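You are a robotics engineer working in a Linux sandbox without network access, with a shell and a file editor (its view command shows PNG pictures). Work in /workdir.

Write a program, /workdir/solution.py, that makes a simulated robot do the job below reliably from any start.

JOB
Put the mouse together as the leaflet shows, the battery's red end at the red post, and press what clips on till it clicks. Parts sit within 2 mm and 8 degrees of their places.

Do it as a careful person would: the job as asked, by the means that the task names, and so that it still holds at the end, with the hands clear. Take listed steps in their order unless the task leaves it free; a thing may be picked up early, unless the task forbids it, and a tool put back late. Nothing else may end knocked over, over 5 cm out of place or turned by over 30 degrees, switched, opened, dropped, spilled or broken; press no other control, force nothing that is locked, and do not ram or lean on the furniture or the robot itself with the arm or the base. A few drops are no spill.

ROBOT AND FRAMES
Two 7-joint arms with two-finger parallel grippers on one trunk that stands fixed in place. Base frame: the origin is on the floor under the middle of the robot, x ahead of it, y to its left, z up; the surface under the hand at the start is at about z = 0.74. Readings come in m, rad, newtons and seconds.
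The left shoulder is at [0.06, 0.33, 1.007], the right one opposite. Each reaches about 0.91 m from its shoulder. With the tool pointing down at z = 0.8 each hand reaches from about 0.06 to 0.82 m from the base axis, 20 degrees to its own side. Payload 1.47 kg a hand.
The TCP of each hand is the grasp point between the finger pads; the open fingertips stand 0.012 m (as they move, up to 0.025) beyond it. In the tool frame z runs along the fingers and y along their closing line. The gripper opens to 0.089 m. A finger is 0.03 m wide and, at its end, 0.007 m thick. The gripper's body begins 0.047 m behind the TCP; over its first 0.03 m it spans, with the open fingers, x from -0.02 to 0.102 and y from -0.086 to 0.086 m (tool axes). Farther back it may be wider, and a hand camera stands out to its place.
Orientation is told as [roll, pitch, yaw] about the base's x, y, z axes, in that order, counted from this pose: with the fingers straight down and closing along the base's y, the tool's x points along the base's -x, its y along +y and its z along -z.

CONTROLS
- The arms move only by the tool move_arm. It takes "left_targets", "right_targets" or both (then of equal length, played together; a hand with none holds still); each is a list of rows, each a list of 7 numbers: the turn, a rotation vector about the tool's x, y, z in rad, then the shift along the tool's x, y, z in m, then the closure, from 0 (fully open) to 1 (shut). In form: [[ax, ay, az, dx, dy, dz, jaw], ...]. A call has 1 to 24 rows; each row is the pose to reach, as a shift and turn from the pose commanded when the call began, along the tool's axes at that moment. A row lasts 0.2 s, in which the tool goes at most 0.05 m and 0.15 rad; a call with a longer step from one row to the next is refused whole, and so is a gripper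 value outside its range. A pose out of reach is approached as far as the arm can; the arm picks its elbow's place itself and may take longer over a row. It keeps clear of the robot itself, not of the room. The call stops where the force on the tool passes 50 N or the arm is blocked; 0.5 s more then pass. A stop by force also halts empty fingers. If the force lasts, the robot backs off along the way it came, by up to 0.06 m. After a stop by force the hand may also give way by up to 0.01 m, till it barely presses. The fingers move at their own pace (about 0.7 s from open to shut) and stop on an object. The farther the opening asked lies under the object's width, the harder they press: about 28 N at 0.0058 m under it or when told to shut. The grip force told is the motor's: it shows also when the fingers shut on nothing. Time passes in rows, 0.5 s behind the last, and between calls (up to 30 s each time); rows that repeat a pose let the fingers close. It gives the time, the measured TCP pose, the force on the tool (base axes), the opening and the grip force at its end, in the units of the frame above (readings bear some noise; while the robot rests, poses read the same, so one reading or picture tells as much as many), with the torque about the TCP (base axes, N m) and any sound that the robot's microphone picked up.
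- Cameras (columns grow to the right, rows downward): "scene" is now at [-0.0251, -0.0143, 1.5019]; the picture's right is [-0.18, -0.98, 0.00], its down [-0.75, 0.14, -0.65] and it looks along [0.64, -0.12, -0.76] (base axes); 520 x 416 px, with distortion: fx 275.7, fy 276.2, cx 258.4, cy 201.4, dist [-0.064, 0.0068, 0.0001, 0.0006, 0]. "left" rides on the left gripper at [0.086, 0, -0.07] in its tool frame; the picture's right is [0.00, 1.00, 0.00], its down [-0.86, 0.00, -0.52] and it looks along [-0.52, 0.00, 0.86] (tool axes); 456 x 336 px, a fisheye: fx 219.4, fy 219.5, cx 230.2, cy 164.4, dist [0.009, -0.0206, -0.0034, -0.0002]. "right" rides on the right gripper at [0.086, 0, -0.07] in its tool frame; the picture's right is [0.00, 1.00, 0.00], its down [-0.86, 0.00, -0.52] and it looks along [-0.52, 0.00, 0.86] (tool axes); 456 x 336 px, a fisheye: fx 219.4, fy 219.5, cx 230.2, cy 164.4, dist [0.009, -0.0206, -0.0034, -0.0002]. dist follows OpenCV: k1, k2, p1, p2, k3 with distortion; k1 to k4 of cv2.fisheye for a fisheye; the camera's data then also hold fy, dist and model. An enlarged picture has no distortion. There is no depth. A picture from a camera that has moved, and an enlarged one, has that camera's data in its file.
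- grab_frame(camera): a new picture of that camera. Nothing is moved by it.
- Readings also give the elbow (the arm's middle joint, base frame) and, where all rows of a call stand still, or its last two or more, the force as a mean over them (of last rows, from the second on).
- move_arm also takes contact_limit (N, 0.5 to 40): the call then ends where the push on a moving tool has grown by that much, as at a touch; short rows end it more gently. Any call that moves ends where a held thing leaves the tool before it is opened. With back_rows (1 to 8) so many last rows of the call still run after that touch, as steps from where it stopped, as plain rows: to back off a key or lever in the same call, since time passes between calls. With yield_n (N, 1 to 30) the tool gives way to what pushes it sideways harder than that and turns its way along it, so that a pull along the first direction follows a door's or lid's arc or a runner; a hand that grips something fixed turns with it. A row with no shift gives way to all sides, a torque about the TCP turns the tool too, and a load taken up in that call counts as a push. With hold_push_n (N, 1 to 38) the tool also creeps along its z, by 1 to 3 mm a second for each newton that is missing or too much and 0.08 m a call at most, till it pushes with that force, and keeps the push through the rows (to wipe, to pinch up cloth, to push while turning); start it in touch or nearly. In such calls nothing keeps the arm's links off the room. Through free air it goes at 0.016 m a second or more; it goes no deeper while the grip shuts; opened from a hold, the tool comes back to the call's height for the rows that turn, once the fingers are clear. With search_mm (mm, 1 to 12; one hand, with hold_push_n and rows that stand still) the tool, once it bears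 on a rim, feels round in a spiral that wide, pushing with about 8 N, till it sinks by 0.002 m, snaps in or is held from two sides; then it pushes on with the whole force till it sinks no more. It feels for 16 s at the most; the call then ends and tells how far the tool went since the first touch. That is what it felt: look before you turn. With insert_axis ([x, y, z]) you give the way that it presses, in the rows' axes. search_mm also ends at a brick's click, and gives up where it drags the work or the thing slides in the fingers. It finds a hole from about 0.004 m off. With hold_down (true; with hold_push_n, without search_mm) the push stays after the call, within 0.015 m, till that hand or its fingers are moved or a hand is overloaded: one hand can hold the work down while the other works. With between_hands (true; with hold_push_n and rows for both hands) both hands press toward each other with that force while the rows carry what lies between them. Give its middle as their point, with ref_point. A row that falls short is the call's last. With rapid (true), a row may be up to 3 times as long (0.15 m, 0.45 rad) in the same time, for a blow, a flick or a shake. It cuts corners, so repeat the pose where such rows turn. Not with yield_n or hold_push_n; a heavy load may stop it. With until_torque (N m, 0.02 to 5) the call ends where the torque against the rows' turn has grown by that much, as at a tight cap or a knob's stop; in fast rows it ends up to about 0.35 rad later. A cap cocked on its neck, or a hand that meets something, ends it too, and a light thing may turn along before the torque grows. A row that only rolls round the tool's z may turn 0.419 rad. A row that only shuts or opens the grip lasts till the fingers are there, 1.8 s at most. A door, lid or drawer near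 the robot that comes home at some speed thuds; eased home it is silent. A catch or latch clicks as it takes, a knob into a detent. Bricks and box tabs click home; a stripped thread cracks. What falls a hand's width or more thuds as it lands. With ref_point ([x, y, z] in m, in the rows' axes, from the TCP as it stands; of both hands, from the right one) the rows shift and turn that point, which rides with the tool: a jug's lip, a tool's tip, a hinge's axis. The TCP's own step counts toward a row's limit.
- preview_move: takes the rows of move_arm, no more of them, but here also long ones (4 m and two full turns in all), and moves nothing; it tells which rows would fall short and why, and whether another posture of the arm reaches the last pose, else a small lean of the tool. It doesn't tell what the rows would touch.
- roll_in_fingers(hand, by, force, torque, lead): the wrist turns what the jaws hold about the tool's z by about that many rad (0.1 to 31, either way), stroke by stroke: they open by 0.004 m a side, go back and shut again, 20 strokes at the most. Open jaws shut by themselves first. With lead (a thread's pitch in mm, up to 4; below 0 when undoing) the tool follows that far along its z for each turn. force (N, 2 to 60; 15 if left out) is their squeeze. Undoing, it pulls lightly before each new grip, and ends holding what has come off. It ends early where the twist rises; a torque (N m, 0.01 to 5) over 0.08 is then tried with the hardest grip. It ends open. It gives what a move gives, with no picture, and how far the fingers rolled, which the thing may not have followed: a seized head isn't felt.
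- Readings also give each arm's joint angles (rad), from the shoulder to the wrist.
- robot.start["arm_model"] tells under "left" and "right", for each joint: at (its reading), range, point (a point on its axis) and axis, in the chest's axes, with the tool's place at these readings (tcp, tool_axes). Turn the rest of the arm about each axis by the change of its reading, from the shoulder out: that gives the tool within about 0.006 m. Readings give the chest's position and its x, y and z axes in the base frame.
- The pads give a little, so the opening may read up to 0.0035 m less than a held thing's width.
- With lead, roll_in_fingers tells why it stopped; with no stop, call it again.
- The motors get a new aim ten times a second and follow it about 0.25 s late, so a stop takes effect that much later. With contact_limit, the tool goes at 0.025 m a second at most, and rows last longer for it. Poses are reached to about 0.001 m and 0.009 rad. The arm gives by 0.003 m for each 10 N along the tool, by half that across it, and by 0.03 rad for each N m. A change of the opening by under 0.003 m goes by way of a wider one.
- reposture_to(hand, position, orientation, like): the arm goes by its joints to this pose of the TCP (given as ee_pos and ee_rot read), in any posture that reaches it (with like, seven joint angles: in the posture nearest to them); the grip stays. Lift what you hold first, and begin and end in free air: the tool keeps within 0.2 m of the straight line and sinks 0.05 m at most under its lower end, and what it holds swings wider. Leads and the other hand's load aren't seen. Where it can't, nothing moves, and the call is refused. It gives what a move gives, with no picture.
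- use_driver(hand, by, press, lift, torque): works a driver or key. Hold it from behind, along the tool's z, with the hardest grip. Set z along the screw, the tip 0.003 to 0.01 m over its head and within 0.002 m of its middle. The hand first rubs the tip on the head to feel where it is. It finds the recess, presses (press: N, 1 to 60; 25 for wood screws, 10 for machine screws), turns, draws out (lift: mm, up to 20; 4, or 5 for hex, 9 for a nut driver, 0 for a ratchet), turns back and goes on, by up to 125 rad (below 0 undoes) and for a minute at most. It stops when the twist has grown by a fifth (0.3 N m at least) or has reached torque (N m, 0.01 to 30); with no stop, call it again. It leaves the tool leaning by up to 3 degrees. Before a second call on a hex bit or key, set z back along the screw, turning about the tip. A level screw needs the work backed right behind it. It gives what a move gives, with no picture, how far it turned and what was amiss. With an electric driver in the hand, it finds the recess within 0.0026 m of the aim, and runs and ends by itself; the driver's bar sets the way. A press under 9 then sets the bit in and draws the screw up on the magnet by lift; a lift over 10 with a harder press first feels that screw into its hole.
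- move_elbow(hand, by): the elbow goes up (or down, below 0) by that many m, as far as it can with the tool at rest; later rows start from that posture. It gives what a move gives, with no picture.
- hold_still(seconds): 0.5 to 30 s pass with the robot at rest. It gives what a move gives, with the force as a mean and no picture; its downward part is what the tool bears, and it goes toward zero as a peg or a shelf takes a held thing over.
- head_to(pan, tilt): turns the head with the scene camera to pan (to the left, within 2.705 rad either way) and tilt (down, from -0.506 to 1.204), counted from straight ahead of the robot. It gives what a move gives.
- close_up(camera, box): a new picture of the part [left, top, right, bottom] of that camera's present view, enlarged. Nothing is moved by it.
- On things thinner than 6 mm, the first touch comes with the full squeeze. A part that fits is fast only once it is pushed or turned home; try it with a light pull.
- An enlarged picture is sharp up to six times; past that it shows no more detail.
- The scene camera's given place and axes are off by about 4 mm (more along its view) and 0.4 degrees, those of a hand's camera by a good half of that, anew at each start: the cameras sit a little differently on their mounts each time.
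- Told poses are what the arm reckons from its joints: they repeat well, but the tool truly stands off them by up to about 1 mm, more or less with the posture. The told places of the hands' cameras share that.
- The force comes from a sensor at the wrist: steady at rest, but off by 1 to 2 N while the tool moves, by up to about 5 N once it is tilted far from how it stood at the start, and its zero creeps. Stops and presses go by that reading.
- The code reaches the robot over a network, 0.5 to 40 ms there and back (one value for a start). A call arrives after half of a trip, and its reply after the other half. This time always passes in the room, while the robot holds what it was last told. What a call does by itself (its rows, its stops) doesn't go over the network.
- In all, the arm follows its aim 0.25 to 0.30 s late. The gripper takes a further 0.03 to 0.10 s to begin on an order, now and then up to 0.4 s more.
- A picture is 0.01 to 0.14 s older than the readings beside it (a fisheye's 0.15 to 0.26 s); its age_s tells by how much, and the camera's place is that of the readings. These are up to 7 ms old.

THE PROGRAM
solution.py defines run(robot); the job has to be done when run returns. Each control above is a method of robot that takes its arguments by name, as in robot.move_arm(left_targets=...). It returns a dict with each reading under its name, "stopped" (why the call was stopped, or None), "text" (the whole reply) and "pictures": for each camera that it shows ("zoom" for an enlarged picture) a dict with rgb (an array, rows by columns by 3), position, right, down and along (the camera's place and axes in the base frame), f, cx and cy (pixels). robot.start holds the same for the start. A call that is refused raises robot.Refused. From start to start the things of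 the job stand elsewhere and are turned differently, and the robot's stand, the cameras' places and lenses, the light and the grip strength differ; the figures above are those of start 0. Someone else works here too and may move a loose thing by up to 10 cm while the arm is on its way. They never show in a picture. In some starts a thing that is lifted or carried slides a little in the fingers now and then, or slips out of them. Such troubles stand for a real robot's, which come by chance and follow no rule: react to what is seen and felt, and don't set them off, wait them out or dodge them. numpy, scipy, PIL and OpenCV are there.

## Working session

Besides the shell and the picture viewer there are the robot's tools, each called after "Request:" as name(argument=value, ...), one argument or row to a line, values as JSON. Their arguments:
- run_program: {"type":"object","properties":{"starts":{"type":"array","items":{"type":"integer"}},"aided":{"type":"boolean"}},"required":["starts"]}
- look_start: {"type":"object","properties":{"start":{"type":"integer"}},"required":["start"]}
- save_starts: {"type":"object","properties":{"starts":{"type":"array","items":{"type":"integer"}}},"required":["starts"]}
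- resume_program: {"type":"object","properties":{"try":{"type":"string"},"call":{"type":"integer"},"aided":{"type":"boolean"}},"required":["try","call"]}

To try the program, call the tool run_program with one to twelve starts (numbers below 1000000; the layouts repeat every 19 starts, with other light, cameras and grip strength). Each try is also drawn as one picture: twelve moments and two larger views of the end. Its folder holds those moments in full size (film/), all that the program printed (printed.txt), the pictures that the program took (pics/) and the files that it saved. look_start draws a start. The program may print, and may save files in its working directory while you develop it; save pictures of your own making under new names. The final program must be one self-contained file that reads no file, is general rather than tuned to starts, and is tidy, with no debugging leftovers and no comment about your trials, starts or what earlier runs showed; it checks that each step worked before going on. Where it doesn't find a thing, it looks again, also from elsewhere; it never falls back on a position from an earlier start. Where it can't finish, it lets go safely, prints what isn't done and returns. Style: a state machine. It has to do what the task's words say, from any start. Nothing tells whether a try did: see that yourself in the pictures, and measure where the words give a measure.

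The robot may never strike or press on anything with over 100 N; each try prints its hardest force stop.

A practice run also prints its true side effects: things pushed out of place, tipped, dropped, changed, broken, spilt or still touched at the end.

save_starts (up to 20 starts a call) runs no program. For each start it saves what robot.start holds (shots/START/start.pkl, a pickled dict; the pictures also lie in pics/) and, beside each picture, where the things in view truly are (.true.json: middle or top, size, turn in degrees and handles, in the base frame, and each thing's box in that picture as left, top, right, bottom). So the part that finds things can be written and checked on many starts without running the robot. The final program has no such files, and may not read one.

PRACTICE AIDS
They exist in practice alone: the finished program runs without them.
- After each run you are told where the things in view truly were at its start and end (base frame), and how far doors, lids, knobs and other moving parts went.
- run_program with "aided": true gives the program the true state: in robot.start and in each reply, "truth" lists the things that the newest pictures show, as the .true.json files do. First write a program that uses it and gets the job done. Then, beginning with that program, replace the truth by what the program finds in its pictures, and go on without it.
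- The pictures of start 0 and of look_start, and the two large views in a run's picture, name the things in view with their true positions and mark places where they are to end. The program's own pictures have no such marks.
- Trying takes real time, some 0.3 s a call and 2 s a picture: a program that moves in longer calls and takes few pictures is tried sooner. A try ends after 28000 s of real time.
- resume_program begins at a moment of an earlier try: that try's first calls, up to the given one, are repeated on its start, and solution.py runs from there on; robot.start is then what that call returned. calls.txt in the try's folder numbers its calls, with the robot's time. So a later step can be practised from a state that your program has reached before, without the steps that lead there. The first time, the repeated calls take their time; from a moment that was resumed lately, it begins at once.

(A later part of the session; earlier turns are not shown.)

```bash
cd /workdir && cat src/i_job.py
```

```text
# ---------------------------------------------------------------- the job

class Step:
    """One part to go in.

    The seat is given in the frame of the base, or of the part that it goes on.  The part starts into its seat at the
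    entry height, and it may be let go up to the drop above it.  The spot on the base is where fingers can press it.
    """

    def __init__(self, kind, seat, entry, spot, drop=0., on=None, clips=False):
        self.part, self.seat, self.entry, self.spot, self.drop, self.on, self.clips = Thing(kind), seat, entry, spot, drop, on, clips

    def support(self, world):
        return self.on.part if self.on else world.base

    def place(self, world):
        return self.support(world).pose @ self.seat

    def site(self, world):
        seat = self.place(world)
        arrivals = [(moved(seat, lift * EZ), 0.35 * lift) for lift in np.arange(0, self.drop + 0.1)]
        return Site(arrivals, (), seat, self.support(world), self.entry)


def leaflet_steps():
    across = turn(EZ, 90 * DEG)
    lens = Step(LENS, shift(17, 0, 4), 5, shift(24))
    board = Step(CIRCUIT_BOARD, shift(29.1, 0, 9), 10, shift(39.1) @ across)
    return [Step(RECEIVER, shift(-29, 14, 4), 5, shift(-29, 18)),
            Step(BATTERY, shift(-21.5, 0, 11), 12, shift(-21.5), drop=5, clips=True),
            *(Step(WEIGHT, shift(-5, side * 17, 12.5), 5, shift(-5, side * 20)) for side in (1, -1)), lens, board,
            *(Step(SWITCH, shift(3.95, side * 13.03, 1.6), 3, shift(36, side * 16.5), on=board, clips=True) for side in (1, -1)),
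            Step(WHEEL, shift(10, 0, 13), 5, shift(39.1), drop=1, on=board),
            Step(BUTTON, shift(0, 0, 6.6), 7, shift(10), on=lens, clips=True),
            *(Step(cover, shift(z=4), 8.5, shift(21.6, side * 27.4) @ across, drop=5, clips=True)
              for cover, side in ((PINK_COVER, 1), (GREY_COVER, -1))),
            Step(PALM_SHELL, shift(z=4), 5, shift(-18) @ across, clips=True)]


class Assembly:
    """The state machine: each state is a method that returns the next state."""

    TRIES, PLANS = 16, 20  # the most failures and plans for one part

    def __init__(self, robot):
        self.rig = Rig(robot)
        self.pilot = Pilot(self.rig)
        self.eyes = Eyes(self.rig, self.pilot)
        self.scout, self.hands = Scout(self.rig, self.pilot, self.eyes), Hands(self.rig, self.pilot, self.eyes)
        self.steps, self.done = leaflet_steps(), 0
        self.world = self.planner = self.part = self.site = self.transfer = self.target = None
        self.tally, self.clicks = collections.Counter(), 0

    @property
    def step(self):
        return self.steps[self.done]

    def run(self, state=None):
        state = state or self.get_ready
        while state:
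            try:
                state = state()
            except Failure as failure:
                print(f'{state.__name__}: {failure}')
                self.tally['failures'] += 1
                state = self.recover if self.tally['failures'] < self.TRIES else self.give_up

    def nearest_arm(self, point):
        return min(self.rig.arms, key=lambda arm: np.linalg.norm(point - arm.shoulder) - 40 * (arm is self.pilot.out))

    def get_ready(self):
        self.pilot.start()
        view = self.scout.find_station()
        self.world = self.scout.world
        self.world.parts, self.planner = [step.part for step in self.steps], Planner(self.world, self.rig.arms)
        self.scout.survey(self.world.parts, view)
        return self.calibrate

    def calibrate(self):
        for arm in sorted(self.rig.arms, key=lambda arm: np.linalg.norm(self.world.base.middle - arm.shoulder)):
            if arm not in self.eyes.calibrated:
                self.eyes.calibrate(arm)
        return self.next_step

    def next_step(self):
        self.tally.clear()
        if self.done == len(self.steps):
            return self.finish
        self.part = self.step.part
        return self.locate

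    def find(self):
        self.tally['searches'] += 1
        self.pilot.park()
        loose = [self.part] if self.tally['searches'] % 2 else [part for part in self.world.parts if not part.seated]
        self.scout.survey(loose, self.scout.overview(self.world.station, ROAM))
        if self.part.pose is None:
            raise Failure(f'the {self.part.kind.name} is not to be seen')
        return self.locate

    def locate(self):
        part = self.part
        if part.pose is None:
            return self.find
        if not self.scout.locate(part, self.nearest_arm(part.middle)):
            part.pose = None
            raise Failure(f'the {part.kind.name} is not where it was thought to be')
        for other in self.world.neighbours(part, 35):
            if not self.scout.locate(other, self.nearest_arm(other.middle)):
                other.pose = None
        return self.plan

    def plan(self):
        self.tally['plans'] += 1
        if self.tally['plans'] > self.PLANS:
            return self.give_up
        self.site = self.step.site(self.world)
        transfers = self.planner.transfers(self.part, [self.site]) if self.tally['grabs'] < 3 else []
        if not transfers:
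            return self.shove
        transfers = [transfer for transfer in transfers if transfer.cost < transfers[0].cost + 3]
        self.transfer = transfers[self.tally['grabs'] % len(transfers)]
        self.target, self.clicks = self.transfer.target, self.rig.clicks
        return self.take

    def shove(self):
        shove = self.planner.shove(self.part, self.tally['shoves'] // 2)
        self.tally['shoves'] += 1
        self.tally['grabs'] = 0
        if shove is None:
            raise Failure(f'the {self.part.kind.name} can neither be gripped nor pushed where it lies')
        self.hands.shove(self.part, shove)
        return self.locate

    def take(self):
        self.tally['grabs'] += 1
        self.hands.take(self.part, self.transfer)
        self.tally['grabs'] = self.tally['looks'] = self.tally['presses'] = 0
        return self.carry

    def carry(self):
        self.tally['looks'] += 1
        self.target = self.hands.carry(self.target, self.transfer.site)
        return self.place

    def place(self):
        arm, site = self.transfer.arm, self.transfer.site
        lift = self.transfer.target[2, 3] - site.rest[2, 3]
        left = self.hands.lower(self.target, lift, site.entry)
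        if not self.hands.holding:
            raise Failure(f'the {self.part.kind.name} has slipped out of the fingers')
        if left > 1.6 and left + lift > site.entry - 1.5:
            if self.tally['looks'] > 2:
                raise Failure(f'the {self.part.kind.name} stays {left:.1f} mm above its place')
            arm.go(moved(arm.aim, 10 * EZ), stride=4)
            return self.carry
        if site is self.site and self.step.clips and lift < 0.5 and self.rig.clicks == self.clicks:
            self.hands.push(arm, arm.pose[2, 3] - left - 0.5, (6, 10))
        self.hands.release(self.transfer.gaps[1])
        return self.check if site is self.site else self.locate

    def check(self):
        step, part = self.step, self.part
        seat = step.place(self.world)
        if not self.scout.inspect(part, seat, self.nearest_arm(part.middle)):
            raise Failure(f'the {part.kind.name} is not seen in its seat')
        offset, angle = part.middle - apply(seat, part.kind.mesh.centre), part.kind.apart(part.pose, seat)[1]
        clicked = not step.clips or self.rig.clicks > self.clicks or self.tally['presses'] > 1
        if clicked and np.linalg.norm(offset) < 1.4 and angle < 6 * DEG:
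            part.pose, part.seated = seat, True
            self.done += 1
            return self.next_step
        if np.linalg.norm(offset[:2]) < 3 and offset[2] < step.entry + 1 and angle < 15 * DEG and self.tally['presses'] < 3:
            return self.press
        raise Failure(f'the {part.kind.name} does not sit in its seat')

    def press(self):
        step = self.step
        self.tally['presses'] += 1
        self.hands.press(step.part, step.place(self.world), self.world.base.pose @ step.spot, (4, 8, 14, 22) if step.clips else (6,))
        return self.check

    def recover(self):
        if self.planner is None:
            return self.get_ready
        if self.pilot.out:
            self.hands.clear(self.pilot.out)
        return self.calibrate if len(self.eyes.calibrated) < 2 else self.locate

    def give_up(self):
        try:
            if self.pilot.out:
                self.hands.clear(self.pilot.out)
                self.pilot.park()
        except Failure as failure:
            print(f'give_up: {failure}')
        print('Not done; still to go in:', ', '.join(step.part.kind.name for step in self.steps[self.done:]))

    def finish(self):
        self.pilot.park()
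        print('The mouse is put together.')
```

```bash
cd /workdir && cat src/g_planner.py
```

```text
# ---------------------------------------------------------------- planning the grips

OFFSETS = np.arange(-22., 22.5)  # of the fingers, sideways from the middle of what they pinch
DEPTHS = np.arange(0, 13, 0.5)  # of the fingers, beyond the least that holds
LEAST_OVERLAP = 1.7
# Room kept round the fingers, how far each stands off the part while open, and what it costs to have no more.
MARGINS = ((2.5, 3., 0.), (1.6, 2., 0.3), (1., 1.4, 0.8), (0.6, 1., 1.6), (0.25, 0.7, 3.), (-0.3, 0.5, 6.))
HAND_MARGIN = 4.
HOVER = 30.
TRANSFER_COST = 3.
STEEPEST_LEAN = 65 * DEG

Grip = collections.namedtuple('Grip', 'pose width costs')
Stance = collections.namedtuple('Stance', 'site pose grip costs margins reach')
Transfer = collections.namedtuple('Transfer', 'arm held width source target site gaps cost')
Shove = collections.namedtuple('Shove', 'arm start sweep outcome')


class Site:
    """A place for a part: the poses in which it can be let go there and is taken again, each with a cost.

    The site is on a support.  A part starts into it at the entry height over its pose at rest.
    """

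    def __init__(self, arrivals=(), departures=(), rest=None, support=None, entry=0.):
        self.arrivals, self.departures, self.rest, self.support, self.entry = arrivals, departures, rest, support, entry


def depth_limits(points, boxes, margin):
    """For each offset, how far the boxes can go along z before a point comes within the margin of them."""
    limits = np.full(len(OFFSETS), np.inf)
    x, y, z = points.T
    for low, high in boxes:
        middle, half = (low[0] + high[0]) / 2, (high[0] - low[0]) / 2 + margin
        near = (y > low[1] - margin) & (y < high[1] + margin) & (z < high[2] + margin + DEPTHS[-1])
        near &= np.abs(x - middle) < half + OFFSETS[-1]
        if near.any():
            lowest = np.full(2001, np.inf)
            np.minimum.at(lowest, np.round((x[near] - middle) * 10).astype(int) + 1000, z[near])
            lowest = minimum_filter1d(lowest, 2 * int(half * 10) + 1)
            limits = np.minimum(limits, lowest[(OFFSETS * 10).astype(int) + 1000] - high[2] - margin)
    return limits


def clear_behind(points, boxes, way):
    """How far back against a way some boxes must be for all the points to lie ahead of them."""
    crossings = np.sort((boxes[:, None] - points[:, None]) / np.where(np.abs(way) < 1e-9, 1e-9, way), axis=2)
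    entry, leave = crossings[:, :, 0].max(2), crossings[:, :, 1].min(2)
    return leave[entry < leave].max(initial=-np.inf)


@functools.cache
def grips_of(kind):
    """For each way to pinch a part and each direction to come from: what each offset and depth of the fingers costs."""
    grips, symmetries = [], np.array(kind.symmetries)[:, :3, :3]
    for (axis, faces), angle, side in itertools.product(kind.pinches, np.arange(36) * 10 * DEG, (1, -1)):
        along = rot(axis * angle) @ unit(np.cross(axis, EX if abs(axis[2]) > 0.9 else np.cross(axis, EZ)))
        pose = frame(np.c_[np.cross(side * axis, along), side * axis, along], np.mean([face.mean(0) for face in faces], 0))
        local = [apply(inverse(pose), face) for face in faces]
        width = abs(local[0][:, 1].mean() - local[1][:, 1].mean())
        if any(abs(grip.width - width) < 0.01 and np.abs(symmetries @ grip.pose[:3, :3] - pose[:3, :3]).max((1, 2)).min() < 0.01
               for grip in grips):
            continue
        pad_end = max(face[:, 2].min() for face in local) + LEAST_OVERLAP + DEPTHS
        overlaps = [np.minimum(PAD_HALF - np.abs(face[:, 0] - OFFSETS[:, None, None]),
                               np.minimum(pad_end[:, None] - face[:, 2], face[:, 2] - pad_end[:, None] + PAD_LENGTH))
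                    for face in local]
        overlap = np.minimum(*(face.max(2) for face in overlaps))
        covered = np.mean([np.clip(face / 2, 0, 1).mean(2) for face in overlaps], 0)
        costs = 2.5 * np.exp(LEAST_OVERLAP - overlap) + 1.5 * (1 - covered) + 0.02 * np.abs(OFFSETS[:, None])
        pose = pose @ shift(z=pad_end[0] + PAD_SETBACK - tip_of(width))
        own, boxes = apply(inverse(pose), kind.cloud), hand_boxes(width)
        beside = np.concatenate([finger_boxes(width, width + 6), boxes[:4]])
        limits = np.minimum(depth_limits(own[np.abs(own[:, 1]) > width / 2 + 0.8], beside, 0.7), depth_limits(own, boxes[4:], 3))
        costs[(overlap < LEAST_OVERLAP - 0.01) | (DEPTHS > limits[:, None])] = np.inf
        if np.isfinite(costs).any():
            grips.append(Grip(pose, width, costs))
    return grips


class Planner:
    """Finds the cheapest chain of transfers that brings a part from where it lies to a site."""

    def __init__(self, world, arms):
        self.world, self.arms = world, arms

    def floor_limits(self, tool, corners):
        """For each offset, how far some corners can go along the tool before they are on the mat or the table."""
        corners = apply(tool, corners)
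        corners = corners[np.argsort(corners[:, 2])[:40]] + OFFSETS[:, None, None] * tool[:3, 0]
        to_mat = (self.world.station[2, 3] - corners[..., 2:]) / tool[2, 2]
        return ((self.world.floor(corners + to_mat * tool[:3, 2]) - corners[..., 2]) / tool[2, 2]).min(1)

    def clearance_costs(self, tool, grip, points):
        """What each offset and depth costs among the points, and which of the margins it leaves."""
        costs, margins = np.full(grip.costs.shape, np.inf), np.zeros(grip.costs.shape, int)
        over_floor = (DEPTHS - self.floor_limits(tool, finger_corners(grip.width))[:, None]) * tool[2, 2]
        allowed = np.isfinite(grip.costs) & (over_floor > -0.6)
        if allowed.any():
            local, boxes = apply(inverse(tool), points), hand_boxes(grip.width + 4)
            limits = np.minimum(depth_limits(local, boxes, HAND_MARGIN),
                                self.floor_limits(tool, corners_of(boxes)) + HAND_MARGIN / tool[2, 2])
            allowed &= DEPTHS <= limits[:, None]
            local = local[(np.abs(local) < [42, grip.width / 2 + 20, 45]).all(1)]
            for k, (margin, gap, cost) in enumerate(MARGINS):
                if allowed.any():
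                    limits = depth_limits(local, finger_boxes(grip.width - 0.6, grip.width + 2 * gap), margin)
                    free = allowed & (DEPTHS <= limits[:, None])
                    costs[free], margins[free] = cost + 0.7 * np.exp(-over_floor[free] / 0.7) - 6 * np.minimum(over_floor[free], 0), k
                    allowed &= ~free
        return costs, margins

    def stances(self, part, site, poses):
        """All the ways in which a hand can have a part in one of these poses, given with their costs."""
        kind, grips, options = part.kind, grips_of(part.kind), []
        for (pose, cost), same in itertools.product(poses, kind.symmetries):
            pose = kind.levelled(pose) @ same
            for k, grip in enumerate(grips):
                tool = pose @ grip.pose
                if -tool[2, 2] > np.cos(STEEPEST_LEAN) and tool[2, 0] > -0.68 and abs(tool[2, 1]) < 0.55:
                    options.append((pose, cost, k, tool))
        if not options:
            return []
        reach = np.transpose([self.reach_costs(arm, [tool @ shift(z=4) for *_, tool in options]) for arm in self.arms])
        points = self.world.obstacles(apply(poses[0][0], kind.mesh.centre), part, kind.mesh.radius + 42, 330)
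        found = []
        for (pose, cost, k, tool), arm_costs in zip(options, reach):
            if np.isfinite(arm_costs).any():
                costs, margins = self.clearance_costs(tool, grips[k], points)
                if np.isfinite(costs).any():
                    lean = np.arccos(min(-tool[2, 2], 1)) / (40 * DEG)
                    found.append(Stance(site, pose, k, costs + cost + 0.6 * lean ** 2 + 3 * abs(tool[2, 1]), margins, arm_costs))
        return found

    @staticmethod
    def reach_costs(arm, poses):
        joints, reached = arm.solve(poses)
        slack = np.array([arm.slack(pose) for pose in poses])
        strain = 1.5 * np.exp(-np.maximum(slack, 0) / 15) + 0.03 * joints[:, 6] ** 2 + 0.2 * joints[:, 4] ** 2
        return np.where(reached & (slack > 5), strain, np.inf)

    def cheapest(self, kind, departures, arrivals, onward):
        """For each site that a part leaves, its cheapest transfers, where going on from a site costs so much."""
        grips, ends, found = grips_of(kind), collections.defaultdict(list), collections.defaultdict(list)
        for stance in arrivals:
            if stance.site in onward:
                ends[stance.grip].append(stance)
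        for k, stances in ends.items():
            for a, arm in enumerate(self.arms):
                totals = np.array([stance.costs + stance.reach[a] + onward[stance.site] for stance in stances])
                which, least = totals.argmin(0), totals.min(0) + grips[k].costs + TRANSFER_COST
                for start in departures.get(k, ()):
                    costs = least + start.costs + start.reach[a]
                    cell = np.unravel_index(costs.argmin(), costs.shape)
                    if np.isfinite(costs[cell]):
                        end = stances[which[cell]]
                        found[start.site].append(Transfer(
                            arm, grips[k].pose @ shift(OFFSETS[cell[0]], 0, DEPTHS[cell[1]]), grips[k].width, start.pose,
                            end.pose, end.site, [MARGINS[stance.margins[cell]][1] for stance in (start, end)], costs[cell]))
        return {site: sorted(transfers, key=lambda transfer: transfer.cost) for site, transfers in found.items()}

    def transfers(self, part, goals):
        """The first transfers of the chains that take a part to one of the goals, the cheapest chain first."""
        kind, here = part.kind, Site()
        departures, onward = collections.defaultdict(list), {goal: 0. for goal in goals}
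        for stance in self.stances(part, here, [(part.pose, 0.)]):
            departures[stance.grip].append(stance)
        if not departures:
            return []
        arrivals = [stance for goal in goals for stance in self.stances(part, goal, goal.arrivals)]
        found = self.cheapest(kind, departures, arrivals, onward)
        least = min(((stance.costs + grips_of(kind)[stance.grip].costs).min() + stance.reach.min() for stance in arrivals), default=0)
        for rounds, sites in enumerate((self.open_sites, self.rim_sites, self.other_sites), 2):
            if here in found and found[here][0].cost < least + rounds * (TRANSFER_COST + 1.5):
                break
            for site in sites(part):
                stances = self.stances(part, site, site.arrivals)
                arrivals += stances
                for stance in self.stances(part, site, site.departures) if site.departures else stances:
                    departures[stance.grip].append(stance)
            for _ in range(5):
                found = self.cheapest(kind, departures, arrivals, onward)
                onward.update({site: transfers[0].cost for site, transfers in found.items() if site is not here})
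        return found.get(here, [])

    def clear_spots(self, part, rows, count):
        """Free places on the mat, on some rows along it, that are handy for both arms."""
        world = self.world
        grid = apply(world.station, list(itertools.product(np.arange(-240, 241, 10), rows, [0])))
        free = cKDTree(np.vstack([apply(thing.pose, thing.kind.sparse) for thing in world.things(part)])).query(grid)[0]
        merit = np.minimum(free, part.kind.mesh.radius + 45) - 0.15 * np.max(
            [np.linalg.norm(grid - arm.shoulder, axis=1) for arm in self.arms], 0)
        spots = []
        for _ in range(count):
            spots.append(grid[merit.argmax()])
            merit[np.linalg.norm(grid - spots[-1], axis=1) < 100] = -np.inf
        return spots

    def on_mat(self, kind, spot, down, yaw):
        attitude = self.world.station[:3, :3] @ rot(EZ * yaw) @ rot(turn_between(down, -EZ))
        middle = spot - ((kind.mesh.hull - kind.mesh.centre) @ attitude[2]).min() * EZ
        return frame(attitude, middle - attitude @ kind.mesh.centre)

    def fits(self, part, pose):
        """Whether a part in this pose keeps clear of the other things."""
        points = np.vstack([apply(thing.pose, thing.kind.sparse) for thing in self.world.things(part)])
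        return part.kind.depth(apply(inverse(pose), points[np.linalg.norm(points - pose[:3, 3], axis=1) < 90])).max(initial=-9) < -4

    def open_sites(self, part, layings=None):
        """Sites within the mat at which a part can be set down to be taken again."""
        kind = part.kind
        layings = [laying for laying in kind.layings if not laying.cost] if layings is None else layings
        for spot, laying in itertools.product(self.clear_spots(part, np.arange(-135, 61, 10), 2), layings):
            for yaw in np.arange(12 // kind.folds_about(laying.down)) * 30 * DEG:
                pose, rest = (self.on_mat(kind, spot, side, yaw) for side in (laying.down, laying.rest))
                if self.fits(part, pose):
                    yield Site([(pose, laying.cost)], [(rest, 0.)] if laying.cost else (), pose)

    def other_sites(self, part):
        """Such sites for the part as it topples to rest, and with the other sides down that it can rest on."""
        kind, pose = part.kind, part.kind.levelled(part.pose)
        layings = [Laying(down, down) for down in kind.downs if all(down @ laying.down < 0.99 for laying in kind.layings)]
        if -pose[2, :3] @ kind.side_down(pose) < 0.99:
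            layings.append(Laying(-pose[2, :3], kind.side_down(pose), 4.))
        return self.open_sites(part, layings + [laying for laying in kind.layings if laying.cost])

    def rim_sites(self, part):
        """Such sites at the mat's near rim."""
        kind, world = part.kind, self.world
        for spot, laying in itertools.product(self.clear_spots(part, [MAT[2] + 5], 3), kind.layings):
            for ledge in laying.ledges:
                rim = np.cross(ledge, laying.down)
                along = rot(turn_between(laying.down, -EZ)) @ rim
                pose = self.on_mat(kind, spot, laying.down, -np.arctan2(along[1], along[0]))
                points = apply(inverse(world.station) @ pose, kind.mesh.hull)
                pose = moved(pose, (MAT[2] + laying.margin - points[points[:, 2] < 1, 1].min()) * world.station[:3, 1])
                if self.fits(part, pose):
                    yield Site([(moved(pose, lift * EZ), 0.5 + 0.7 * lift) for lift in (0, 1, 2)], [(pose, 0.)], pose, world.board)

    def shove(self, part, skip):
        """A push that takes a part to where it is easier to grip, leaving out so many of the best; or None."""
        aims = [self.slid(part, rot(EZ * heading * DEG) @ self.world.station[:3, 0] * length)
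                for heading, length in itertools.product(range(0, 360, 30), (14, 28, 50, 80))]
        aims = sorted((aim for aim in aims if aim), key=lambda aim: aim[0])
        shoves = ((cost + paddle[0], Shove(*paddle[1:], sweep, outcome)) for cost, sweep, outcome in aims
                  if (paddle := self.paddle(part, sweep)))
        shoves = sorted(itertools.islice(shoves, 5), key=lambda entry: entry[0])
        return shoves[skip % len(shoves)][1] if shoves else None

    def slid(self, part, sweep):
        """How poorly a part would lie after sliding by the sweep, the sweep and that pose; None if it cannot slide so."""
        world, kind = self.world, part.kind
        others = world.obstacles(part.middle, part, far=200)
        steps = [moved(part.pose, share * sweep) for share in np.linspace(0, 1, 7)]
        nearness = [kind.depth(apply(inverse(pose), others)).max(initial=-60) for pose in steps]
        sunk = [(world.ground(points) > points[:, 2] + 1).mean() for points in (apply(pose, kind.sparse) for pose in steps)]
        if max(nearness) > max(nearness[0] + 0.5, -4) or max(sunk) > sunk[0] + 0.01:
            return None
        pose = kind.levelled(steps[-1])
        on_rim = np.ptp([world.floor(apply(pose, kind.sparse), grown) for grown in (-5, 5)]) > 0
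        if not on_rim:
            pose = twisted(pose, turn_between(pose[:3, :3] @ kind.side_down(pose), -EZ), apply(pose, kind.mesh.centre))
            pose = moved(pose, -world.gap_under(kind, pose) * EZ)
        costs = [(stance.costs + grips_of(kind)[stance.grip].costs).min() + stance.reach.min()
                 for stance in self.stances(part, None, [(pose, 0.)])]
        ease = np.log(1e-5 + np.exp(-np.array(costs)).sum())
        return 0.02 * np.linalg.norm(sweep) + 0.05 * max(nearness[-1], -50) + 5 * on_rim - ease, sweep, pose

    def paddle(self, part, sweep):
        """The cheapest way for shut fingers to push a part by the sweep: its cost, the arm and its first pose; or None."""
        world, way, cloud = self.world, unit(sweep), apply(part.pose, part.kind.cloud)
        others, fingers = world.obstacles(part.middle, part, 70), finger_boxes(0, 0)
        leans = [np.zeros(3)] + [rot(EZ * k * 45 * DEG) @ way * lean * DEG for k in range(8) for lean in (18, 34, 48)]
        tools = [frame(tool_axes(np.arctan2(way[1], way[0]) + heading * DEG, lean), part.middle)
                 for heading in (0, 60, 90, 120, 180, 240, 270, 300) for lean in leans]
        tools = [tool @ shift(z=-tip_of(0)) for tool in tools]
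        awkward = [2 * (1 + tool[2, 2]) + 1.5 * (1 - abs(tool[:3, 1] @ way)) + 2 * abs(tool[2, 0]) for tool in tools]
        costs = np.array([self.reach_costs(arm, tools) + awkward for arm in self.arms])
        low, high, best = cloud[:, 2].min(), cloud[:, 2].max(), (np.inf,)
        for a, k in zip(*np.unravel_index(np.argsort(costs, axis=None)[:60], costs.shape)):
            arm, corners = self.arms[a], apply(tools[k], finger_corners(0))
            edge = corners[corners[:, 2] < corners[:, 2].min() + 1].mean(0)
            for height in np.linspace(low + 3, high - 0.8, 7):
                cost = costs[a, k] + 3 * ((height - low) / (high - low)) ** 2
                if cost >= best[0]:
                    break
                tool = moved(tools[k], [*(part.middle - edge)[:2], height - corners[:, 2].min()])
                behind = clear_behind(apply(inverse(tool), cloud), fingers, way @ tool[:3, :3])
                start = moved(tool, -(behind + min(2, high - height)) * way) if behind > -np.inf else None
                if start is not None:
                    poses = [moved(start, HOVER * EZ)] + [moved(start, share * (sweep + 2 * way)) for share in np.linspace(0, 1, 5)]
                    if all(arm.slack(pose) > 4 and world.room(pose, arm.boxes(pose, 0), others) > 1 for pose in poses):
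                        best = cost, arm, start
        return best if best[0] < np.inf else None
```

```bash
cd /workdir && cat src/f_looking.py
```

```text
# ---------------------------------------------------------------- getting about and looking

CRUISE = 110.  # height of the TCP over the mat between two places
PARKING = (370., 400., 1000.)
SHARPEST = 1316.  # focal length beyond which an enlarged picture of a hand camera shows no more


class Pilot:
    """Moves the hands through free air, one at a time."""

    def __init__(self, rig):
        self.rig, self.world, self.out = rig, None, None

    def parking(self, arm):
        return arm.posed(np.multiply(PARKING, (1, arm.sign, 1)), np.zeros(3), -0.6 * arm.sign)

    def start(self):
        """Opens the hands and takes the arms aside, into their natural postures."""
        for arm in self.rig.arms:
            arm.jaw = FULL_OPENING
            arm.go(*arm.way(arm.aim, self.parking(arm), arm.spin))
            self.straighten(arm)

    def straighten(self, arm):
        natural = arm.solve(arm.aim)[0][0]
        if np.abs(natural - arm.reading('joint angles')).max() > 0.25:
            self.rig.call('reposture_to', hand=arm.side, position=arm.reading('ee_pos').tolist(),
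                          orientation=arm.reading('ee_rot').tolist(), like=natural.tolist())
            arm.aim = arm.pose

    def park(self):
        if self.out:
            self.travel(self.out, self.parking(self.out))
            self.straighten(self.out)
            self.out = None

    def route(self, arm, start, goal, opening, load=()):
        """Poses from one place in free air to another that keep the hand and its load clear of everything, or None."""
        points = self.world.obstacles(self.world.station[:3, 3], far=900)

        def room(pose):
            return self.world.room(pose, np.array([*arm.boxes(pose, opening), *load]), points)

        def lifted(pose, height, back):
            rise = max(self.world.station[2, 3] + height - pose[2, 3], 0)
            return arm.within_reach(moved(pose, rise * EZ + back * unit((arm.shoulder - pose[:3, 3]) * [1, 1, 0])))

        ends = [(pose[:3, 3], room(pose)) for pose in (start, goal)]
        for height, back in ((None, 0), (CRUISE - 30, 0), (CRUISE, 0), (CRUISE, 70), (CRUISE + 50, 0), (CRUISE + 50, 140)):
            stops = [start, goal] if height is None else [
                start, lifted(start, height, 0), lifted(start, height, back), lifted(goal, height, back), lifted(goal, height, 0), goal]
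            poses = [pose for a, b in zip(stops, stops[1:]) if np.abs(a - b).max() > 1e-6 for pose in arm.way(a, b)]
            poses = [arm.within_reach(pose, 4) for pose in poses[:-1]] + [goal]
            checked = [*poses, *(blend(a, b, 0.5) for a, b in zip([start, *poses], poses))]
            if all(room(pose) > min(20, *(0.6 * free - 1 + 0.1 * np.linalg.norm(pose[:3, 3] - place) for place, free in ends))
                   for pose in checked) and arm.solve(poses)[1].mean() > 0.85:
                return poses
        return None

    def travel(self, arm, goal, load=(), rest=0):
        if self.out is not arm:
            self.park()
        self.out = arm
        poses = self.route(arm, arm.aim, goal, max(arm.jaw, arm.opening), load)
        if poses is None:
            raise Failure(f'no clear way for the {arm.side} hand')
        arm.go(*poses, rest=rest)


class Eyes:
    """Takes the pictures."""

    def __init__(self, rig, pilot):
        self.rig, self.pilot, self.gains = rig, pilot, {}
        self.scene_fix, self.calibrated = np.eye(4), []

    def enlarged(self, camera, box):
        return self.rig.call('close_up', camera=camera, box=[float(edge) for edge in box])['pictures']['zoom']

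    def balanced(self, camera, rgb):
        mat = mat_pixels(rgb)
        if mat.mean() > 0.08:
            self.gains[camera] = MAT_COLOUR / np.median(rgb[mat], axis=0)
        return (rgb * self.gains.get(camera, 1.)).astype('f4')

    def scene_view(self, boxes):
        """One view made of enlarged pictures of the head's camera."""
        pictures = [self.enlarged('scene', box) for box in boxes]
        focal = min(picture['f'] for picture in pictures)
        spans = [((np.array([[0, 0], p['rgb'].shape[1::-1]]) - [p['cx'], p['cy']]) * focal / p['f']) for p in pictures]
        low, high = np.min(spans, (0, 1)), np.max(spans, (0, 1))
        rgb = np.zeros((*(high - low).astype(int)[::-1], 3), 'u1')
        for picture, span in zip(pictures, spans):
            mapping = np.c_[np.eye(2) * focal / picture['f'], span[0] - low]
            cv2.warpAffine(picture['rgb'], mapping, rgb.shape[1::-1], rgb, cv2.INTER_CUBIC, cv2.BORDER_TRANSPARENT)
        return View(self.balanced('scene', rgb), focal, -low, self.scene_fix @ camera_pose(pictures[0]))

    def head_to(self, pan, tilt):
        self.rig.call('head_to', pan=float(pan), tilt=float(tilt))
        self.rig.call('hold_still', seconds=1.)

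    def hand_view(self, arm, point, half):
        """An enlarged picture from a hand at rest, of so many millimetres to each side of a point."""
        camera, lens = arm.pose @ arm.mount, arm.lens
        seen = apply(inverse(camera), point)
        angle = np.arctan2(np.linalg.norm(seen[:2]), seen[2])
        bent = angle * (1 + sum(k * angle ** (2 * n + 2) for n, k in enumerate(lens['dist'])))
        size = np.array(lens['rgb'].shape[1::-1])
        reach = np.clip(lens['f'] * np.arctan2(half, np.linalg.norm(seen)), size[0] / 2 * lens['f'] / SHARPEST, 150)
        pixel = np.clip([lens['cx'], lens['cy']] + lens['f'] * bent * unit(seen[:2]), reach, size - reach)
        picture = self.enlarged(arm.side, [*(pixel - reach), *(pixel + reach)])
        return View(self.balanced(arm.side, picture['rgb']), picture['f'], (picture['cx'], picture['cy']), camera,
                    [(FINGER, pose) for pose in finger_poses(arm.pose, arm.opening)])

    def viewpoints(self, arm, target, points, but, distance):
        """Poses from which a hand sees a target, each with the share of the points that are in plain view."""
        world, poses = self.pilot.world, []
        outward = np.cross(unit((target - arm.shoulder) * [1, 1, 0]), EZ)
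        for heading, lean, aside in itertools.product(np.arange(12) * 30 * DEG, (0, 17, 34), (0, -20)):
            axes = tool_axes(arm.bearing(target) + heading + 15 * DEG, outward * lean * DEG)
            ray = axes @ rot(EY * -aside * DEG) @ MOUNT[:3, 2]
            if -ray[2] > np.cos(55 * DEG):
                poses.append(frame(axes, target - distance * ray - axes @ MOUNT[:3, 3]))
        obstacles, screens, found = world.obstacles(target), world.screens(but), []
        for pose, reached in zip(poses, arm.solve(poses)[1]):
            if reached and arm.slack(pose) > 8 and world.room(pose, arm.boxes(pose, FULL_OPENING), obstacles) > 15:
                fingers = [(FINGER, finger) for finger in finger_poses(pose, FULL_OPENING)]
                found.append((pose, visible(points, apply(pose, MOUNT[:3, 3]), screens + fingers).mean()))
        return found

    def tour(self, arm, target, points, but, half, distance=175.):
        """Views of a target, one after the other, each from a direction as new as can be had."""
        options, rays = self.viewpoints(arm, target, points, but, distance), []

        def merit(option):
            pose, share = option
            ray, (lean, spin) = unit(target - apply(pose, MOUNT[:3, 3])), arm.attitude(pose)
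            novelty = min([1.] + [np.arccos(min(ray @ other, 1)) for other in rays])
            return 3 * share + 3 * novelty - 2 * abs(ray[2] + 0.8) - np.linalg.norm(lean) - 0.15 * abs(spin - arm.spin)

        while options:
            pose = options.pop(int(np.argmax([merit(option) for option in options])))[0]
            arm.jaw = FULL_OPENING
            self.pilot.travel(arm, pose, rest=5)
            rays.append(unit(target - apply(pose, MOUNT[:3, 3])))
            yield self.hand_view(arm, target, half)

    def calibrate(self, arm):
        """Finds how a hand's camera sits, from views of the base and of its own fingers."""
        world = self.pilot.world
        tour = self.tour(arm, world.base.middle, apply(world.base.pose, BASE.sparse[::9]), world.base, 72)
        views = list(itertools.islice(tour, 4))
        if len(views) < 3:
            raise Failure(f'the {arm.side} hand cannot see the base')
        sights = [(view, BASE.mesh, None) for view in views]
        for opening in (60, 24):
            self.pilot.travel(arm, arm.within_reach(moved(arm.aim, 20 * EZ)))
            arm.set_jaw(opening, rest=5)
            view = self.hand_view(arm, apply(arm.pose, (0, 0, tip_of(opening) - 10)), opening / 2 + 14)
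            sights += [(view, FINGER, finger) for finger in finger_poses(arm.pose, arm.opening)]
        base, change = fit_mount(sights, world.base.pose, world.screens(world.base))
        arm.mount = arm.mount @ change
        if min(judge(BASE, base, [view]).score for view in views) < 0:
            arm.mount = MOUNT
            raise Failure(f'the {arm.side} camera does not show the base as expected')
        if self.calibrated:
            arm.bias = world.base.pose[:3, 3] - base[:3, 3]
            arm.aim = moved(arm.aim, arm.bias)
        else:
            level = frame(rot(turn_between(base[:3, 2], EZ)) @ base[:3, :3], base[:3, 3])
            self.scene_fix = level @ inverse(world.station) @ self.scene_fix
            world.correct(level @ inverse(world.station))
        self.calibrated.append(arm)


class Scout:
    """Finds the station and the parts: roughly with the head's camera, then closely with a hand's."""

    ORDER = CIRCUIT_BOARD, WHEEL, PALM_SHELL, BATTERY, PINK_COVER, GREY_COVER, RECEIVER, LENS, WEIGHT, SWITCH, BUTTON

    def __init__(self, rig, pilot, eyes):
        self.rig, self.pilot, self.eyes, self.world = rig, pilot, eyes, None
        self.lens = rig.readings['pictures']['scene']

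    def find_station(self):
        """Turns the head to the project board; the world as that shows it, and the view."""
        size = np.array(self.lens['rgb'].shape[1::-1])
        for pan, tilt in itertools.product((0, -0.5, 0.5), (0.87, 0.65)):
            self.eyes.head_to(pan, tilt)
            station = board_in(self.eyes.scene_view([(*0.15 * size, *0.85 * size)]))
            if station is not None:
                self.eyes.head_to(np.arctan2(station[1, 3], station[0, 3]), tilt)
                view = self.overview(station, 80)
                station = board_in(view)
                if station is not None:
                    self.world = self.pilot.world = World(station, leaflet_in(view, station))
                    return view
        raise Failure('the project board is not to be seen')

    def overview(self, station, margin):
        """A sharp view of the mat and of so much of the table round it."""
        camera = self.eyes.scene_fix @ camera_pose(self.rig.call('grab_frame', camera='scene')['pictures']['scene'])
        corners = list(itertools.product((MAT[0] - margin, MAT[1] + margin), (MAT[2] - margin, MAT[3] + margin), [0]))
        seen = apply(inverse(camera) @ station, corners)
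        size, tile = np.array(self.lens['rgb'].shape[1::-1]), self.lens['f'] * np.array([0.33, 0.264])
        pixels = np.clip([self.lens['cx'], self.lens['cy']] + self.lens['f'] * seen[:, :2] / seen[:, 2:], 0, size)
        low, high = pixels.min(0), pixels.max(0)
        lines = [np.linspace(a, b - t, int(np.ceil((b - a - t) / (0.88 * t))) + 1) for a, b, t in zip(low, high, tile)]
        return self.eyes.scene_view([(*corner, *(corner + tile)) for corner in itertools.product(*lines)])

    def survey(self, parts, view):
        """Gives each of the parts its likeliest pose in a view from the head."""
        world = self.world
        view.discount(PROJECT_BOARD.mesh, world.station)
        view.discount(LEAFLET, world.leaflet_pose)
        for part in parts:
            part.pose = None
        for part in sorted(parts, key=lambda part: self.ORDER.index(part.kind)):
            kind, mask = part.kind, world.open_ground(view, part)
            if kind in ON_STANDS and not part.absent:
                part.pose = world.station @ ON_STANDS[kind]
                continue
            for spot in part.absent:
                cv2.circle(mask, view.pixels(spot).astype(int), int(kind.mesh.radius * view.scale(spot)), 0, -1)
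            pixels = hot_spots(kind, view, view.scale(world.station[:3, 3]), mask, 8)
            guesses = world.search(part, [view], pixels, 1.5)
            part.pose = guesses[0].pose if guesses else None

    def locate(self, part, arm):
        """Looks at a part from near by, and from several sides; whether it was where it was thought to be."""
        world, kind, middle = self.world, part.kind, part.middle
        views, guesses = [], [Guess(part.pose, 0.)]
        tour = self.eyes.tour(arm, middle, apply(part.pose, kind.sparse[::5]), part, kind.mesh.radius + 22)
        for view in itertools.islice(tour, 4):
            view.discount(PROJECT_BOARD.mesh, world.station)
            views.insert(0, view)
            if len(views) > 1:
                mask = world.open_ground(view, part)
                pixels = [view.pixels(middle), *hot_spots(kind, view, view.scale(middle), mask, 3)]
                guesses = world.search(part, views, pixels, 1.5, [guess.pose for guess in guesses[:3]])
                rival = max([guess.score for guess in guesses if not kind.alike(guess.pose, guesses[0].pose)], default=-9)
                if guesses[0].score > max(2.2 - 0.4 * len(views), rival + 1.2 - 0.3 * len(views)):
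                    part.pose = world.rested(part, guesses[0].pose, views)
                    return True
                if guesses[0].score < 0.5 * len(views) - 1.5:
                    break
        part.absent.append(middle)
        return False

    def inspect(self, part, seat, arm):
        """Looks at a part that should be in its seat; whether it is seen there or a little above."""
        kind, screens, views = part.kind, self.world.screens(part), []
        poses = [part.pose] + [moved(seat, height * EZ) for height in (0, 2.5, 5)]
        tour = self.eyes.tour(arm, apply(seat, kind.mesh.centre), apply(seat, kind.sparse[::5]), part, kind.mesh.radius + 14)
        for view in itertools.islice(tour, 4):
            views.append(view)
            if len(views) > 1:
                best = ranked(self.world.refined(kind, pose, views, screens) for pose in poses)[0]
                if best.score > 2.2 - 0.5 * len(views):
                    part.pose = best.pose
                    return True
        return False


def camera_pose(picture):
    axes = np.array([picture['right'], picture['down'], picture['along']]).T
    return frame(Rotation.from_matrix(axes).as_matrix(), 1000 * np.array(picture['position']))


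def fit_mount(sights, base, screens):
    """The pose of the base and the change of a camera's mount that fit views of the base and of the fingers."""
    spreads = np.r_[20, 20, 20, 0.002, 0.002, 0.02, 4, 4, 4, 0.01, 0.01, 0.01, np.full(3 * len(sights), 0.15)]
    drift, mount = np.zeros(len(spreads)), np.eye(4)
    drift[12:] = np.ravel([slide(view, mesh, base, (), 14) if pose is None else slide(view, mesh, pose, view.screens, 4)
                           for view, mesh, pose in sights])
    for reach in (7, 6, 5, 4, 3, 3):
        found = []
        for k, (view, mesh, finger) in enumerate(sights):
            own = slice(12 + 3 * k, 15 + 3 * k)
            trace = view.trace(mesh, moved(base if finger is None else finger, drift[own]), screens if finger is None else (), reach)
            if trace is None:
                continue
            rows = np.zeros((len(trace.points), len(spreads)))
            rows[:, own] = pull = view.sensitivity(trace)
            if finger is None:
                rows[:, :6] = np.c_[pull, np.cross(trace.points - base[:3, 3], pull)]
            rows[:, 6:12] = -np.c_[pull @ view.pose[:3, :3], np.cross(trace.points - view.eye, pull) @ view.pose[:3, :3]]
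            found.append((rows, trace.offsets, trace.strengths * trace.shares))
        change = robust_step(*map(np.concatenate, zip(*found)), spreads, drift, 0.3 * reach)
        base, drift = moved(twisted(base, change[3:6], base[:3, 3]), change[:3]), drift + change
        step = frame(rot(change[9:12]), change[6:9])
        mount = mount @ step
        for view in {view for view, _, _ in sights}:
            view.pose = view.pose @ step
    return base, mount
```

```bash
cd /workdir && cat src/c_arm.py
```

```text
# ---------------------------------------------------------------- arms

FULL_OPENING = 88.7
MOUNT = frame(rot(EY * -31.14 * DEG) @ rot(EZ * 90 * DEG), (85.67, 0, -70.29))
FINGERS_DOWN = np.diag([1., -1., -1.])
WRIST_BEHIND, WRIST_OFFSET, STRETCH = 247., 76., 648.
EASY_JOINTS = [-3, -3, -3, -3, -2, 0.3, -2.75], [3, 3, 3, 3, 2, 3, 2.75]
PAD_HALF, PAD_SETBACK, PAD_LENGTH = 15., 2., 36.
FINGER = Mesh([prism(oblong(14.8, 19, y=-19.8, corner=2.7), -2.1, 0, pose=ON_EDGE),
               prism(oblong(16, 20.65, y=-20.35, corner=3.3), -7.1, -2.1, pose=ON_EDGE),
               block(-7.5, 7.5, 7.1, 14.3, -60, -10, UNSEEN)])


class Failure(Exception):
    """A step did not work; the state machine decides what to do about it."""


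def tip_of(opening):
    """How far the fingertips stand beyond the TCP."""
    return np.sqrt(55 ** 2 - (opening / 2 - 9) ** 2) - 29.7


def both_sides(boxes):
    """Boxes given as (half length in x, from y, to y, from z, to z) and their mirror images, as pairs of corners."""
    return np.array([[(-x, min(side * y0, side * y1), z0), (x, max(side * y0, side * y1), z1)]
                     for x, y0, y1, z0, z1 in boxes for side in (1, -1)])


def finger_boxes(narrow, wide):
    """The room that the fingers' plates and ribs take while they move between two openings."""
    tip, inner, outer = tip_of(np.clip(18, narrow, wide)), narrow / 2, wide / 2
    return both_sides([(15, inner, outer + 7.1, tip - 42, tip), (15.7, inner + 2, outer + 7.1, tip - 42, tip - 0.7),
                       (7.5, inner + 7, outer + 13.3, tip - 60, tip - 7.7)])


def finger_corners(opening):
    """The points of the fingers that touch a floor first."""
    plate = oblong(15.7, 20, y=-20, corner=3.3)[:10]
    layers = [(plate, 2.1), (plate, 7.1), (oblong(14.3, 0, y=-1.5)[:2], 0), (oblong(7.5, 0, y=-7.7)[:2], 13.3)]
    return np.array([(x, side * (opening / 2 + y), tip_of(opening) + z) for outline, y in layers for x, z in outline for side in (1, -1)])


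def hand_boxes(opening):
    """The room that the links, the body, the camera and the wrist take."""
    tip, half = tip_of(opening), opening / 2
    links = both_sides([(9, half, half + 24, tip - 60, tip - 36), (9, half, half + 38, tip - 70, tip - 47)])
    knuckles = 60 + 0.31 * opening
    return np.concatenate([links, [[(-10, -knuckles, -100), (10, knuckles, -36 - 0.2 * opening)],
                                   [(-25, -52, -100), (25, 52, -47)], [(-38, -52, -150), (38, 52, -100)],
                                   [(-56, -16, -118), (0, 16, -80)], [(70, -16, -100), (108, 16, -62)],
                                   [(0, -16, -130), (90, 16, -85)], [(-40, -40, -290), (40, 40, -150)]]])


def corners_of(boxes):
    return np.concatenate([np.where(choice, boxes[:, 0], boxes[:, 1]) for choice in itertools.product((0, 1), repeat=3)])


def finger_poses(tool, opening):
    return [tool @ turn(EZ, side) @ shift(0, opening / 2, tip_of(opening)) for side in (0, np.pi)]


def tool_axes(heading, lean=(0, 0, 0)):
    """Fingers down with the camera toward the heading, then leant by a rotation vector."""
    return rot(lean) @ rot(EZ * heading) @ FINGERS_DOWN


class Rig:
    """The robot's controls and its latest readings."""

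    def __init__(self, robot):
        self.robot, self.readings, self.clicks = robot, dict(robot.start), 0
        self.arms = [Arm(self, 'left'), Arm(self, 'right')]

    def call(self, control, **arguments):
        try:
            reply = getattr(self.robot, control)(**arguments)
        except self.robot.Refused as refusal:
            raise Failure(f'{control} was refused: {refusal}')
        self.readings.update(reply)
        self.clicks += any(sound in str(reply.get('heard')) for sound in ('snap', 'click'))
        return reply


class Arm:
    """One arm: its kinematics, its moves and its gripper."""

    def __init__(self, rig, side):
        self.rig, self.side, self.sign = rig, side, 1 if side == 'left' else -1
        start = rig.readings
        model, chest = start['arm_model'][side], np.array(start['chest axes']).T
        chest = frame(chest, 1000 * np.array(start['chest position']))
        self.zero, self.limits = np.array(model['at']), np.array(model['range'])
        self.pivots = apply(chest, 1000 * np.array(model['point']))
        self.axes = unit(np.array(model['axis']) @ chest[:3, :3].T)
        tool = Rotation.from_matrix(np.array(model['tool_axes']).T).as_matrix()
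        self.tool = chest @ frame(tool, 1000 * np.array(model['tcp']))
        self.shoulder = apply(chest, (60, 330 * self.sign, 0))
        self.lens = start['pictures'][side]
        self.mount, self.bias = MOUNT, np.zeros(3)
        self.aim, self.jaw = self.pose, self.opening

    def reading(self, name):
        return np.array(self.rig.readings[f'{self.side}_{name}'], float)

    @property
    def pose(self):
        axes = Rotation.from_euler('xyz', self.reading('ee_rot')).as_matrix() @ np.diag([-1., 1., -1.])
        return frame(axes, 1000 * self.reading('ee_pos') + self.bias)

    @property
    def opening(self):
        return 1000 * float(self.reading('opening'))

    @property
    def force(self):
        return self.reading('ft_force')

    def forward(self, joints):
        """For rows of joint angles: the tool's axes and place, and a point on each joint's axis with its direction."""
        turned, place, pivots, axes = np.tile(np.eye(3), (len(joints), 1, 1)), np.zeros((len(joints), 3)), [], []
        for pivot, axis, angle in zip(self.pivots, self.axes, (joints - self.zero).T):
            pivots.append(turned @ pivot + place)
            axes.append(turned @ axis)
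            turned = turned @ Rotation.from_rotvec(np.outer(angle, axis)).as_matrix()
            place = pivots[-1] - turned @ pivot
        return turned @ self.tool[:3, :3], turned @ self.tool[:3, 3] + place, np.stack(pivots, 1), np.stack(axes, 1)

    def attitude(self, pose):
        """The tool's lean, and its spin counted from where the camera faces away from the shoulder."""
        lean = turn_between(-EZ, pose[:3, 2])
        x = rot(-lean) @ pose[:3, 0]
        return lean, wrap(np.arctan2(x[1], x[0]) - self.bearing(pose[:3, 3] - WRIST_BEHIND * pose[:3, 2]))

    def bearing(self, point):
        return np.arctan2(point[1] - self.shoulder[1], point[0] - self.shoulder[0])

    def posed(self, position, lean, spin):
        wrist = position + WRIST_BEHIND * rot(lean) @ EZ
        return frame(tool_axes(self.bearing(wrist) + spin, lean), position)

    def slack(self, pose):
        """How much farther the arm could stretch at this pose."""
        span = pose[:3, 3] - WRIST_BEHIND * pose[:3, 2] - self.shoulder
        along = span @ pose[:3, 2]
        return STRETCH - np.hypot(along, np.sqrt(max(span @ span - along ** 2, 0)) - WRIST_OFFSET)

    def solve(self, poses):
        """Joint angles of the natural, elbow-up posture at each pose, and whether the arm can take it."""
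        poses = np.reshape(poses, (-1, 4, 4))
        joints = np.array([[-self.sign * self.bearing(pose[:3, 3] - WRIST_BEHIND * pose[:3, 2]), 0.4, 0, 1.6, 0, 1.2,
                            self.sign * self.attitude(pose)[1]] for pose in poses]).reshape(-1, 7)
        busy, solved = np.array([self.slack(pose) > 2 for pose in poses], bool), np.zeros(len(poses), bool)
        for _ in range(40):
            if not busy.any():
                break
            turned, place, pivots, axes = self.forward(joints[busy])
            twist = Rotation.from_matrix(poses[busy, :3, :3] @ turned.transpose(0, 2, 1)).as_rotvec()
            miss = np.c_[poses[busy, :3, 3] - place, 250 * twist]
            columns = np.concatenate([np.cross(axes, place[:, None] - pivots), 250 * axes], 2)
            change = (columns @ np.linalg.solve(columns.transpose(0, 2, 1) @ columns + 60 * np.eye(6), miss[..., None]))[..., 0]
            joints[busy] += change * 0.4 / np.maximum(np.abs(change).max(1, keepdims=True), 0.4)
            solved[busy] = np.linalg.norm(miss, axis=1) < 1
            busy &= ~solved
        low, high = np.maximum(self.limits[:, 0] + 0.2, EASY_JOINTS[0]), np.minimum(self.limits[:, 1] - 0.2, EASY_JOINTS[1])
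        return joints, solved & ((joints > low) & (joints < high)).all(1)

    def within_reach(self, pose, slack=10):
        """The pose, drawn toward the shoulder as far as is needed to reach it."""
        while self.slack(pose) < slack:
            pose = moved(pose, 3 * unit((self.shoulder - pose[:3, 3]) * [1, 1, 0]))
        return pose

    def boxes(self, pose, opening):
        """The boxes that hold the hand and the last joint but one, in the tool's frame."""
        toward = WRIST_OFFSET * unit(apply(inverse(pose), self.shoulder + 250 * EZ)[:2])
        joint = np.array([*toward, -WRIST_BEHIND])
        return np.concatenate([finger_boxes(opening, opening), hand_boxes(opening), [[joint - 48, joint + 48]]])

    def run(self, poses, stride=40., rest=0, **options):
        """Go through the poses in straight rows; the reason if the arm was stopped, else None."""
        rows, previous = [], self.aim
        for pose in poses:
            count = max(np.linalg.norm(pose[:3, 3] - previous[:3, 3]) / stride,
                        angle_of(inverse(previous) @ pose) / (0.13 * min(stride / 20, 1)), 1)
            rows += [blend(previous, pose, share) for share in np.linspace(0, 1, int(np.ceil(count)) + 1)[1:]]
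            previous = pose
        rows += [previous] * rest
        closure = float(np.clip(1 - self.jaw / FULL_OPENING, 0, 1))
        for first in range(0, len(rows), 24):
            batch = rows[first:first + 24]
            steps = [inverse(self.aim) @ pose for pose in batch]
            targets = [[*map(float, rotvec(step)), *map(float, step[:3, 3] / 1000), closure] for step in steps]
            reply = self.rig.call('move_arm', **{f'{self.side}_targets': targets}, **options)
            self.aim = frame(rot(rotvec(batch[-1])), batch[-1][:3, 3])
            short = np.linalg.norm(self.aim[:3, 3] - self.pose[:3, 3]) > 6 + 0.4 * np.linalg.norm(self.force)
            if reply['stopped'] or short:
                self.aim = self.pose
                return reply['stopped'] or 'the arm fell short'
        if rest and not options:
            self.aim = blend(self.aim, self.pose, 0.5)  # what is commanded is not told, so it is gauged from the readings
        return None

    def go(self, *poses, **options):
        reason = self.run(poses, **options)
        if reason:
            raise Failure(f'{self.side} arm: {reason}')

    def way(self, start, goal, spin=None):
        """Poses from start to goal that turn the wrist the way round which its last joint allows."""
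        (lean0, spin0), (lean1, spin1) = self.attitude(start), self.attitude(goal)
        spin0 = spin0 if spin is None else spin + wrap(spin0 - spin)
        count = 1 + int(max(np.linalg.norm(goal[:3, 3] - start[:3, 3]) / 36,
                            (abs(spin1 - spin0) + np.linalg.norm(lean1 - lean0)) / 0.11))
        return [self.posed(start[:3, 3] + k * (goal[:3, 3] - start[:3, 3]), lean0 + k * (lean1 - lean0),
                           spin0 + k * (spin1 - spin0)) for k in np.arange(1, count + 1) / count]

    @property
    def spin(self):
        return self.sign * self.reading('joint angles')[6]

    def set_jaw(self, opening, rest=1):
        self.jaw = min(opening, FULL_OPENING)
        self.go(self.aim, rest=rest)

    def settle(self, pose, axes=np.eye(3), within=0.3):
        """Goes to a pose; the joints move in steps, so the aim is varied until the reading is near along the axes."""
        for k, dither in enumerate(all_round(6)):
            if np.linalg.norm(axes @ (self.pose[:3, 3] - pose[:3, 3])) < within + 0.08 * k:
                return
            self.go(moved(pose, 0.3 * dither * (k > 0)), stride=15, rest=2)
```

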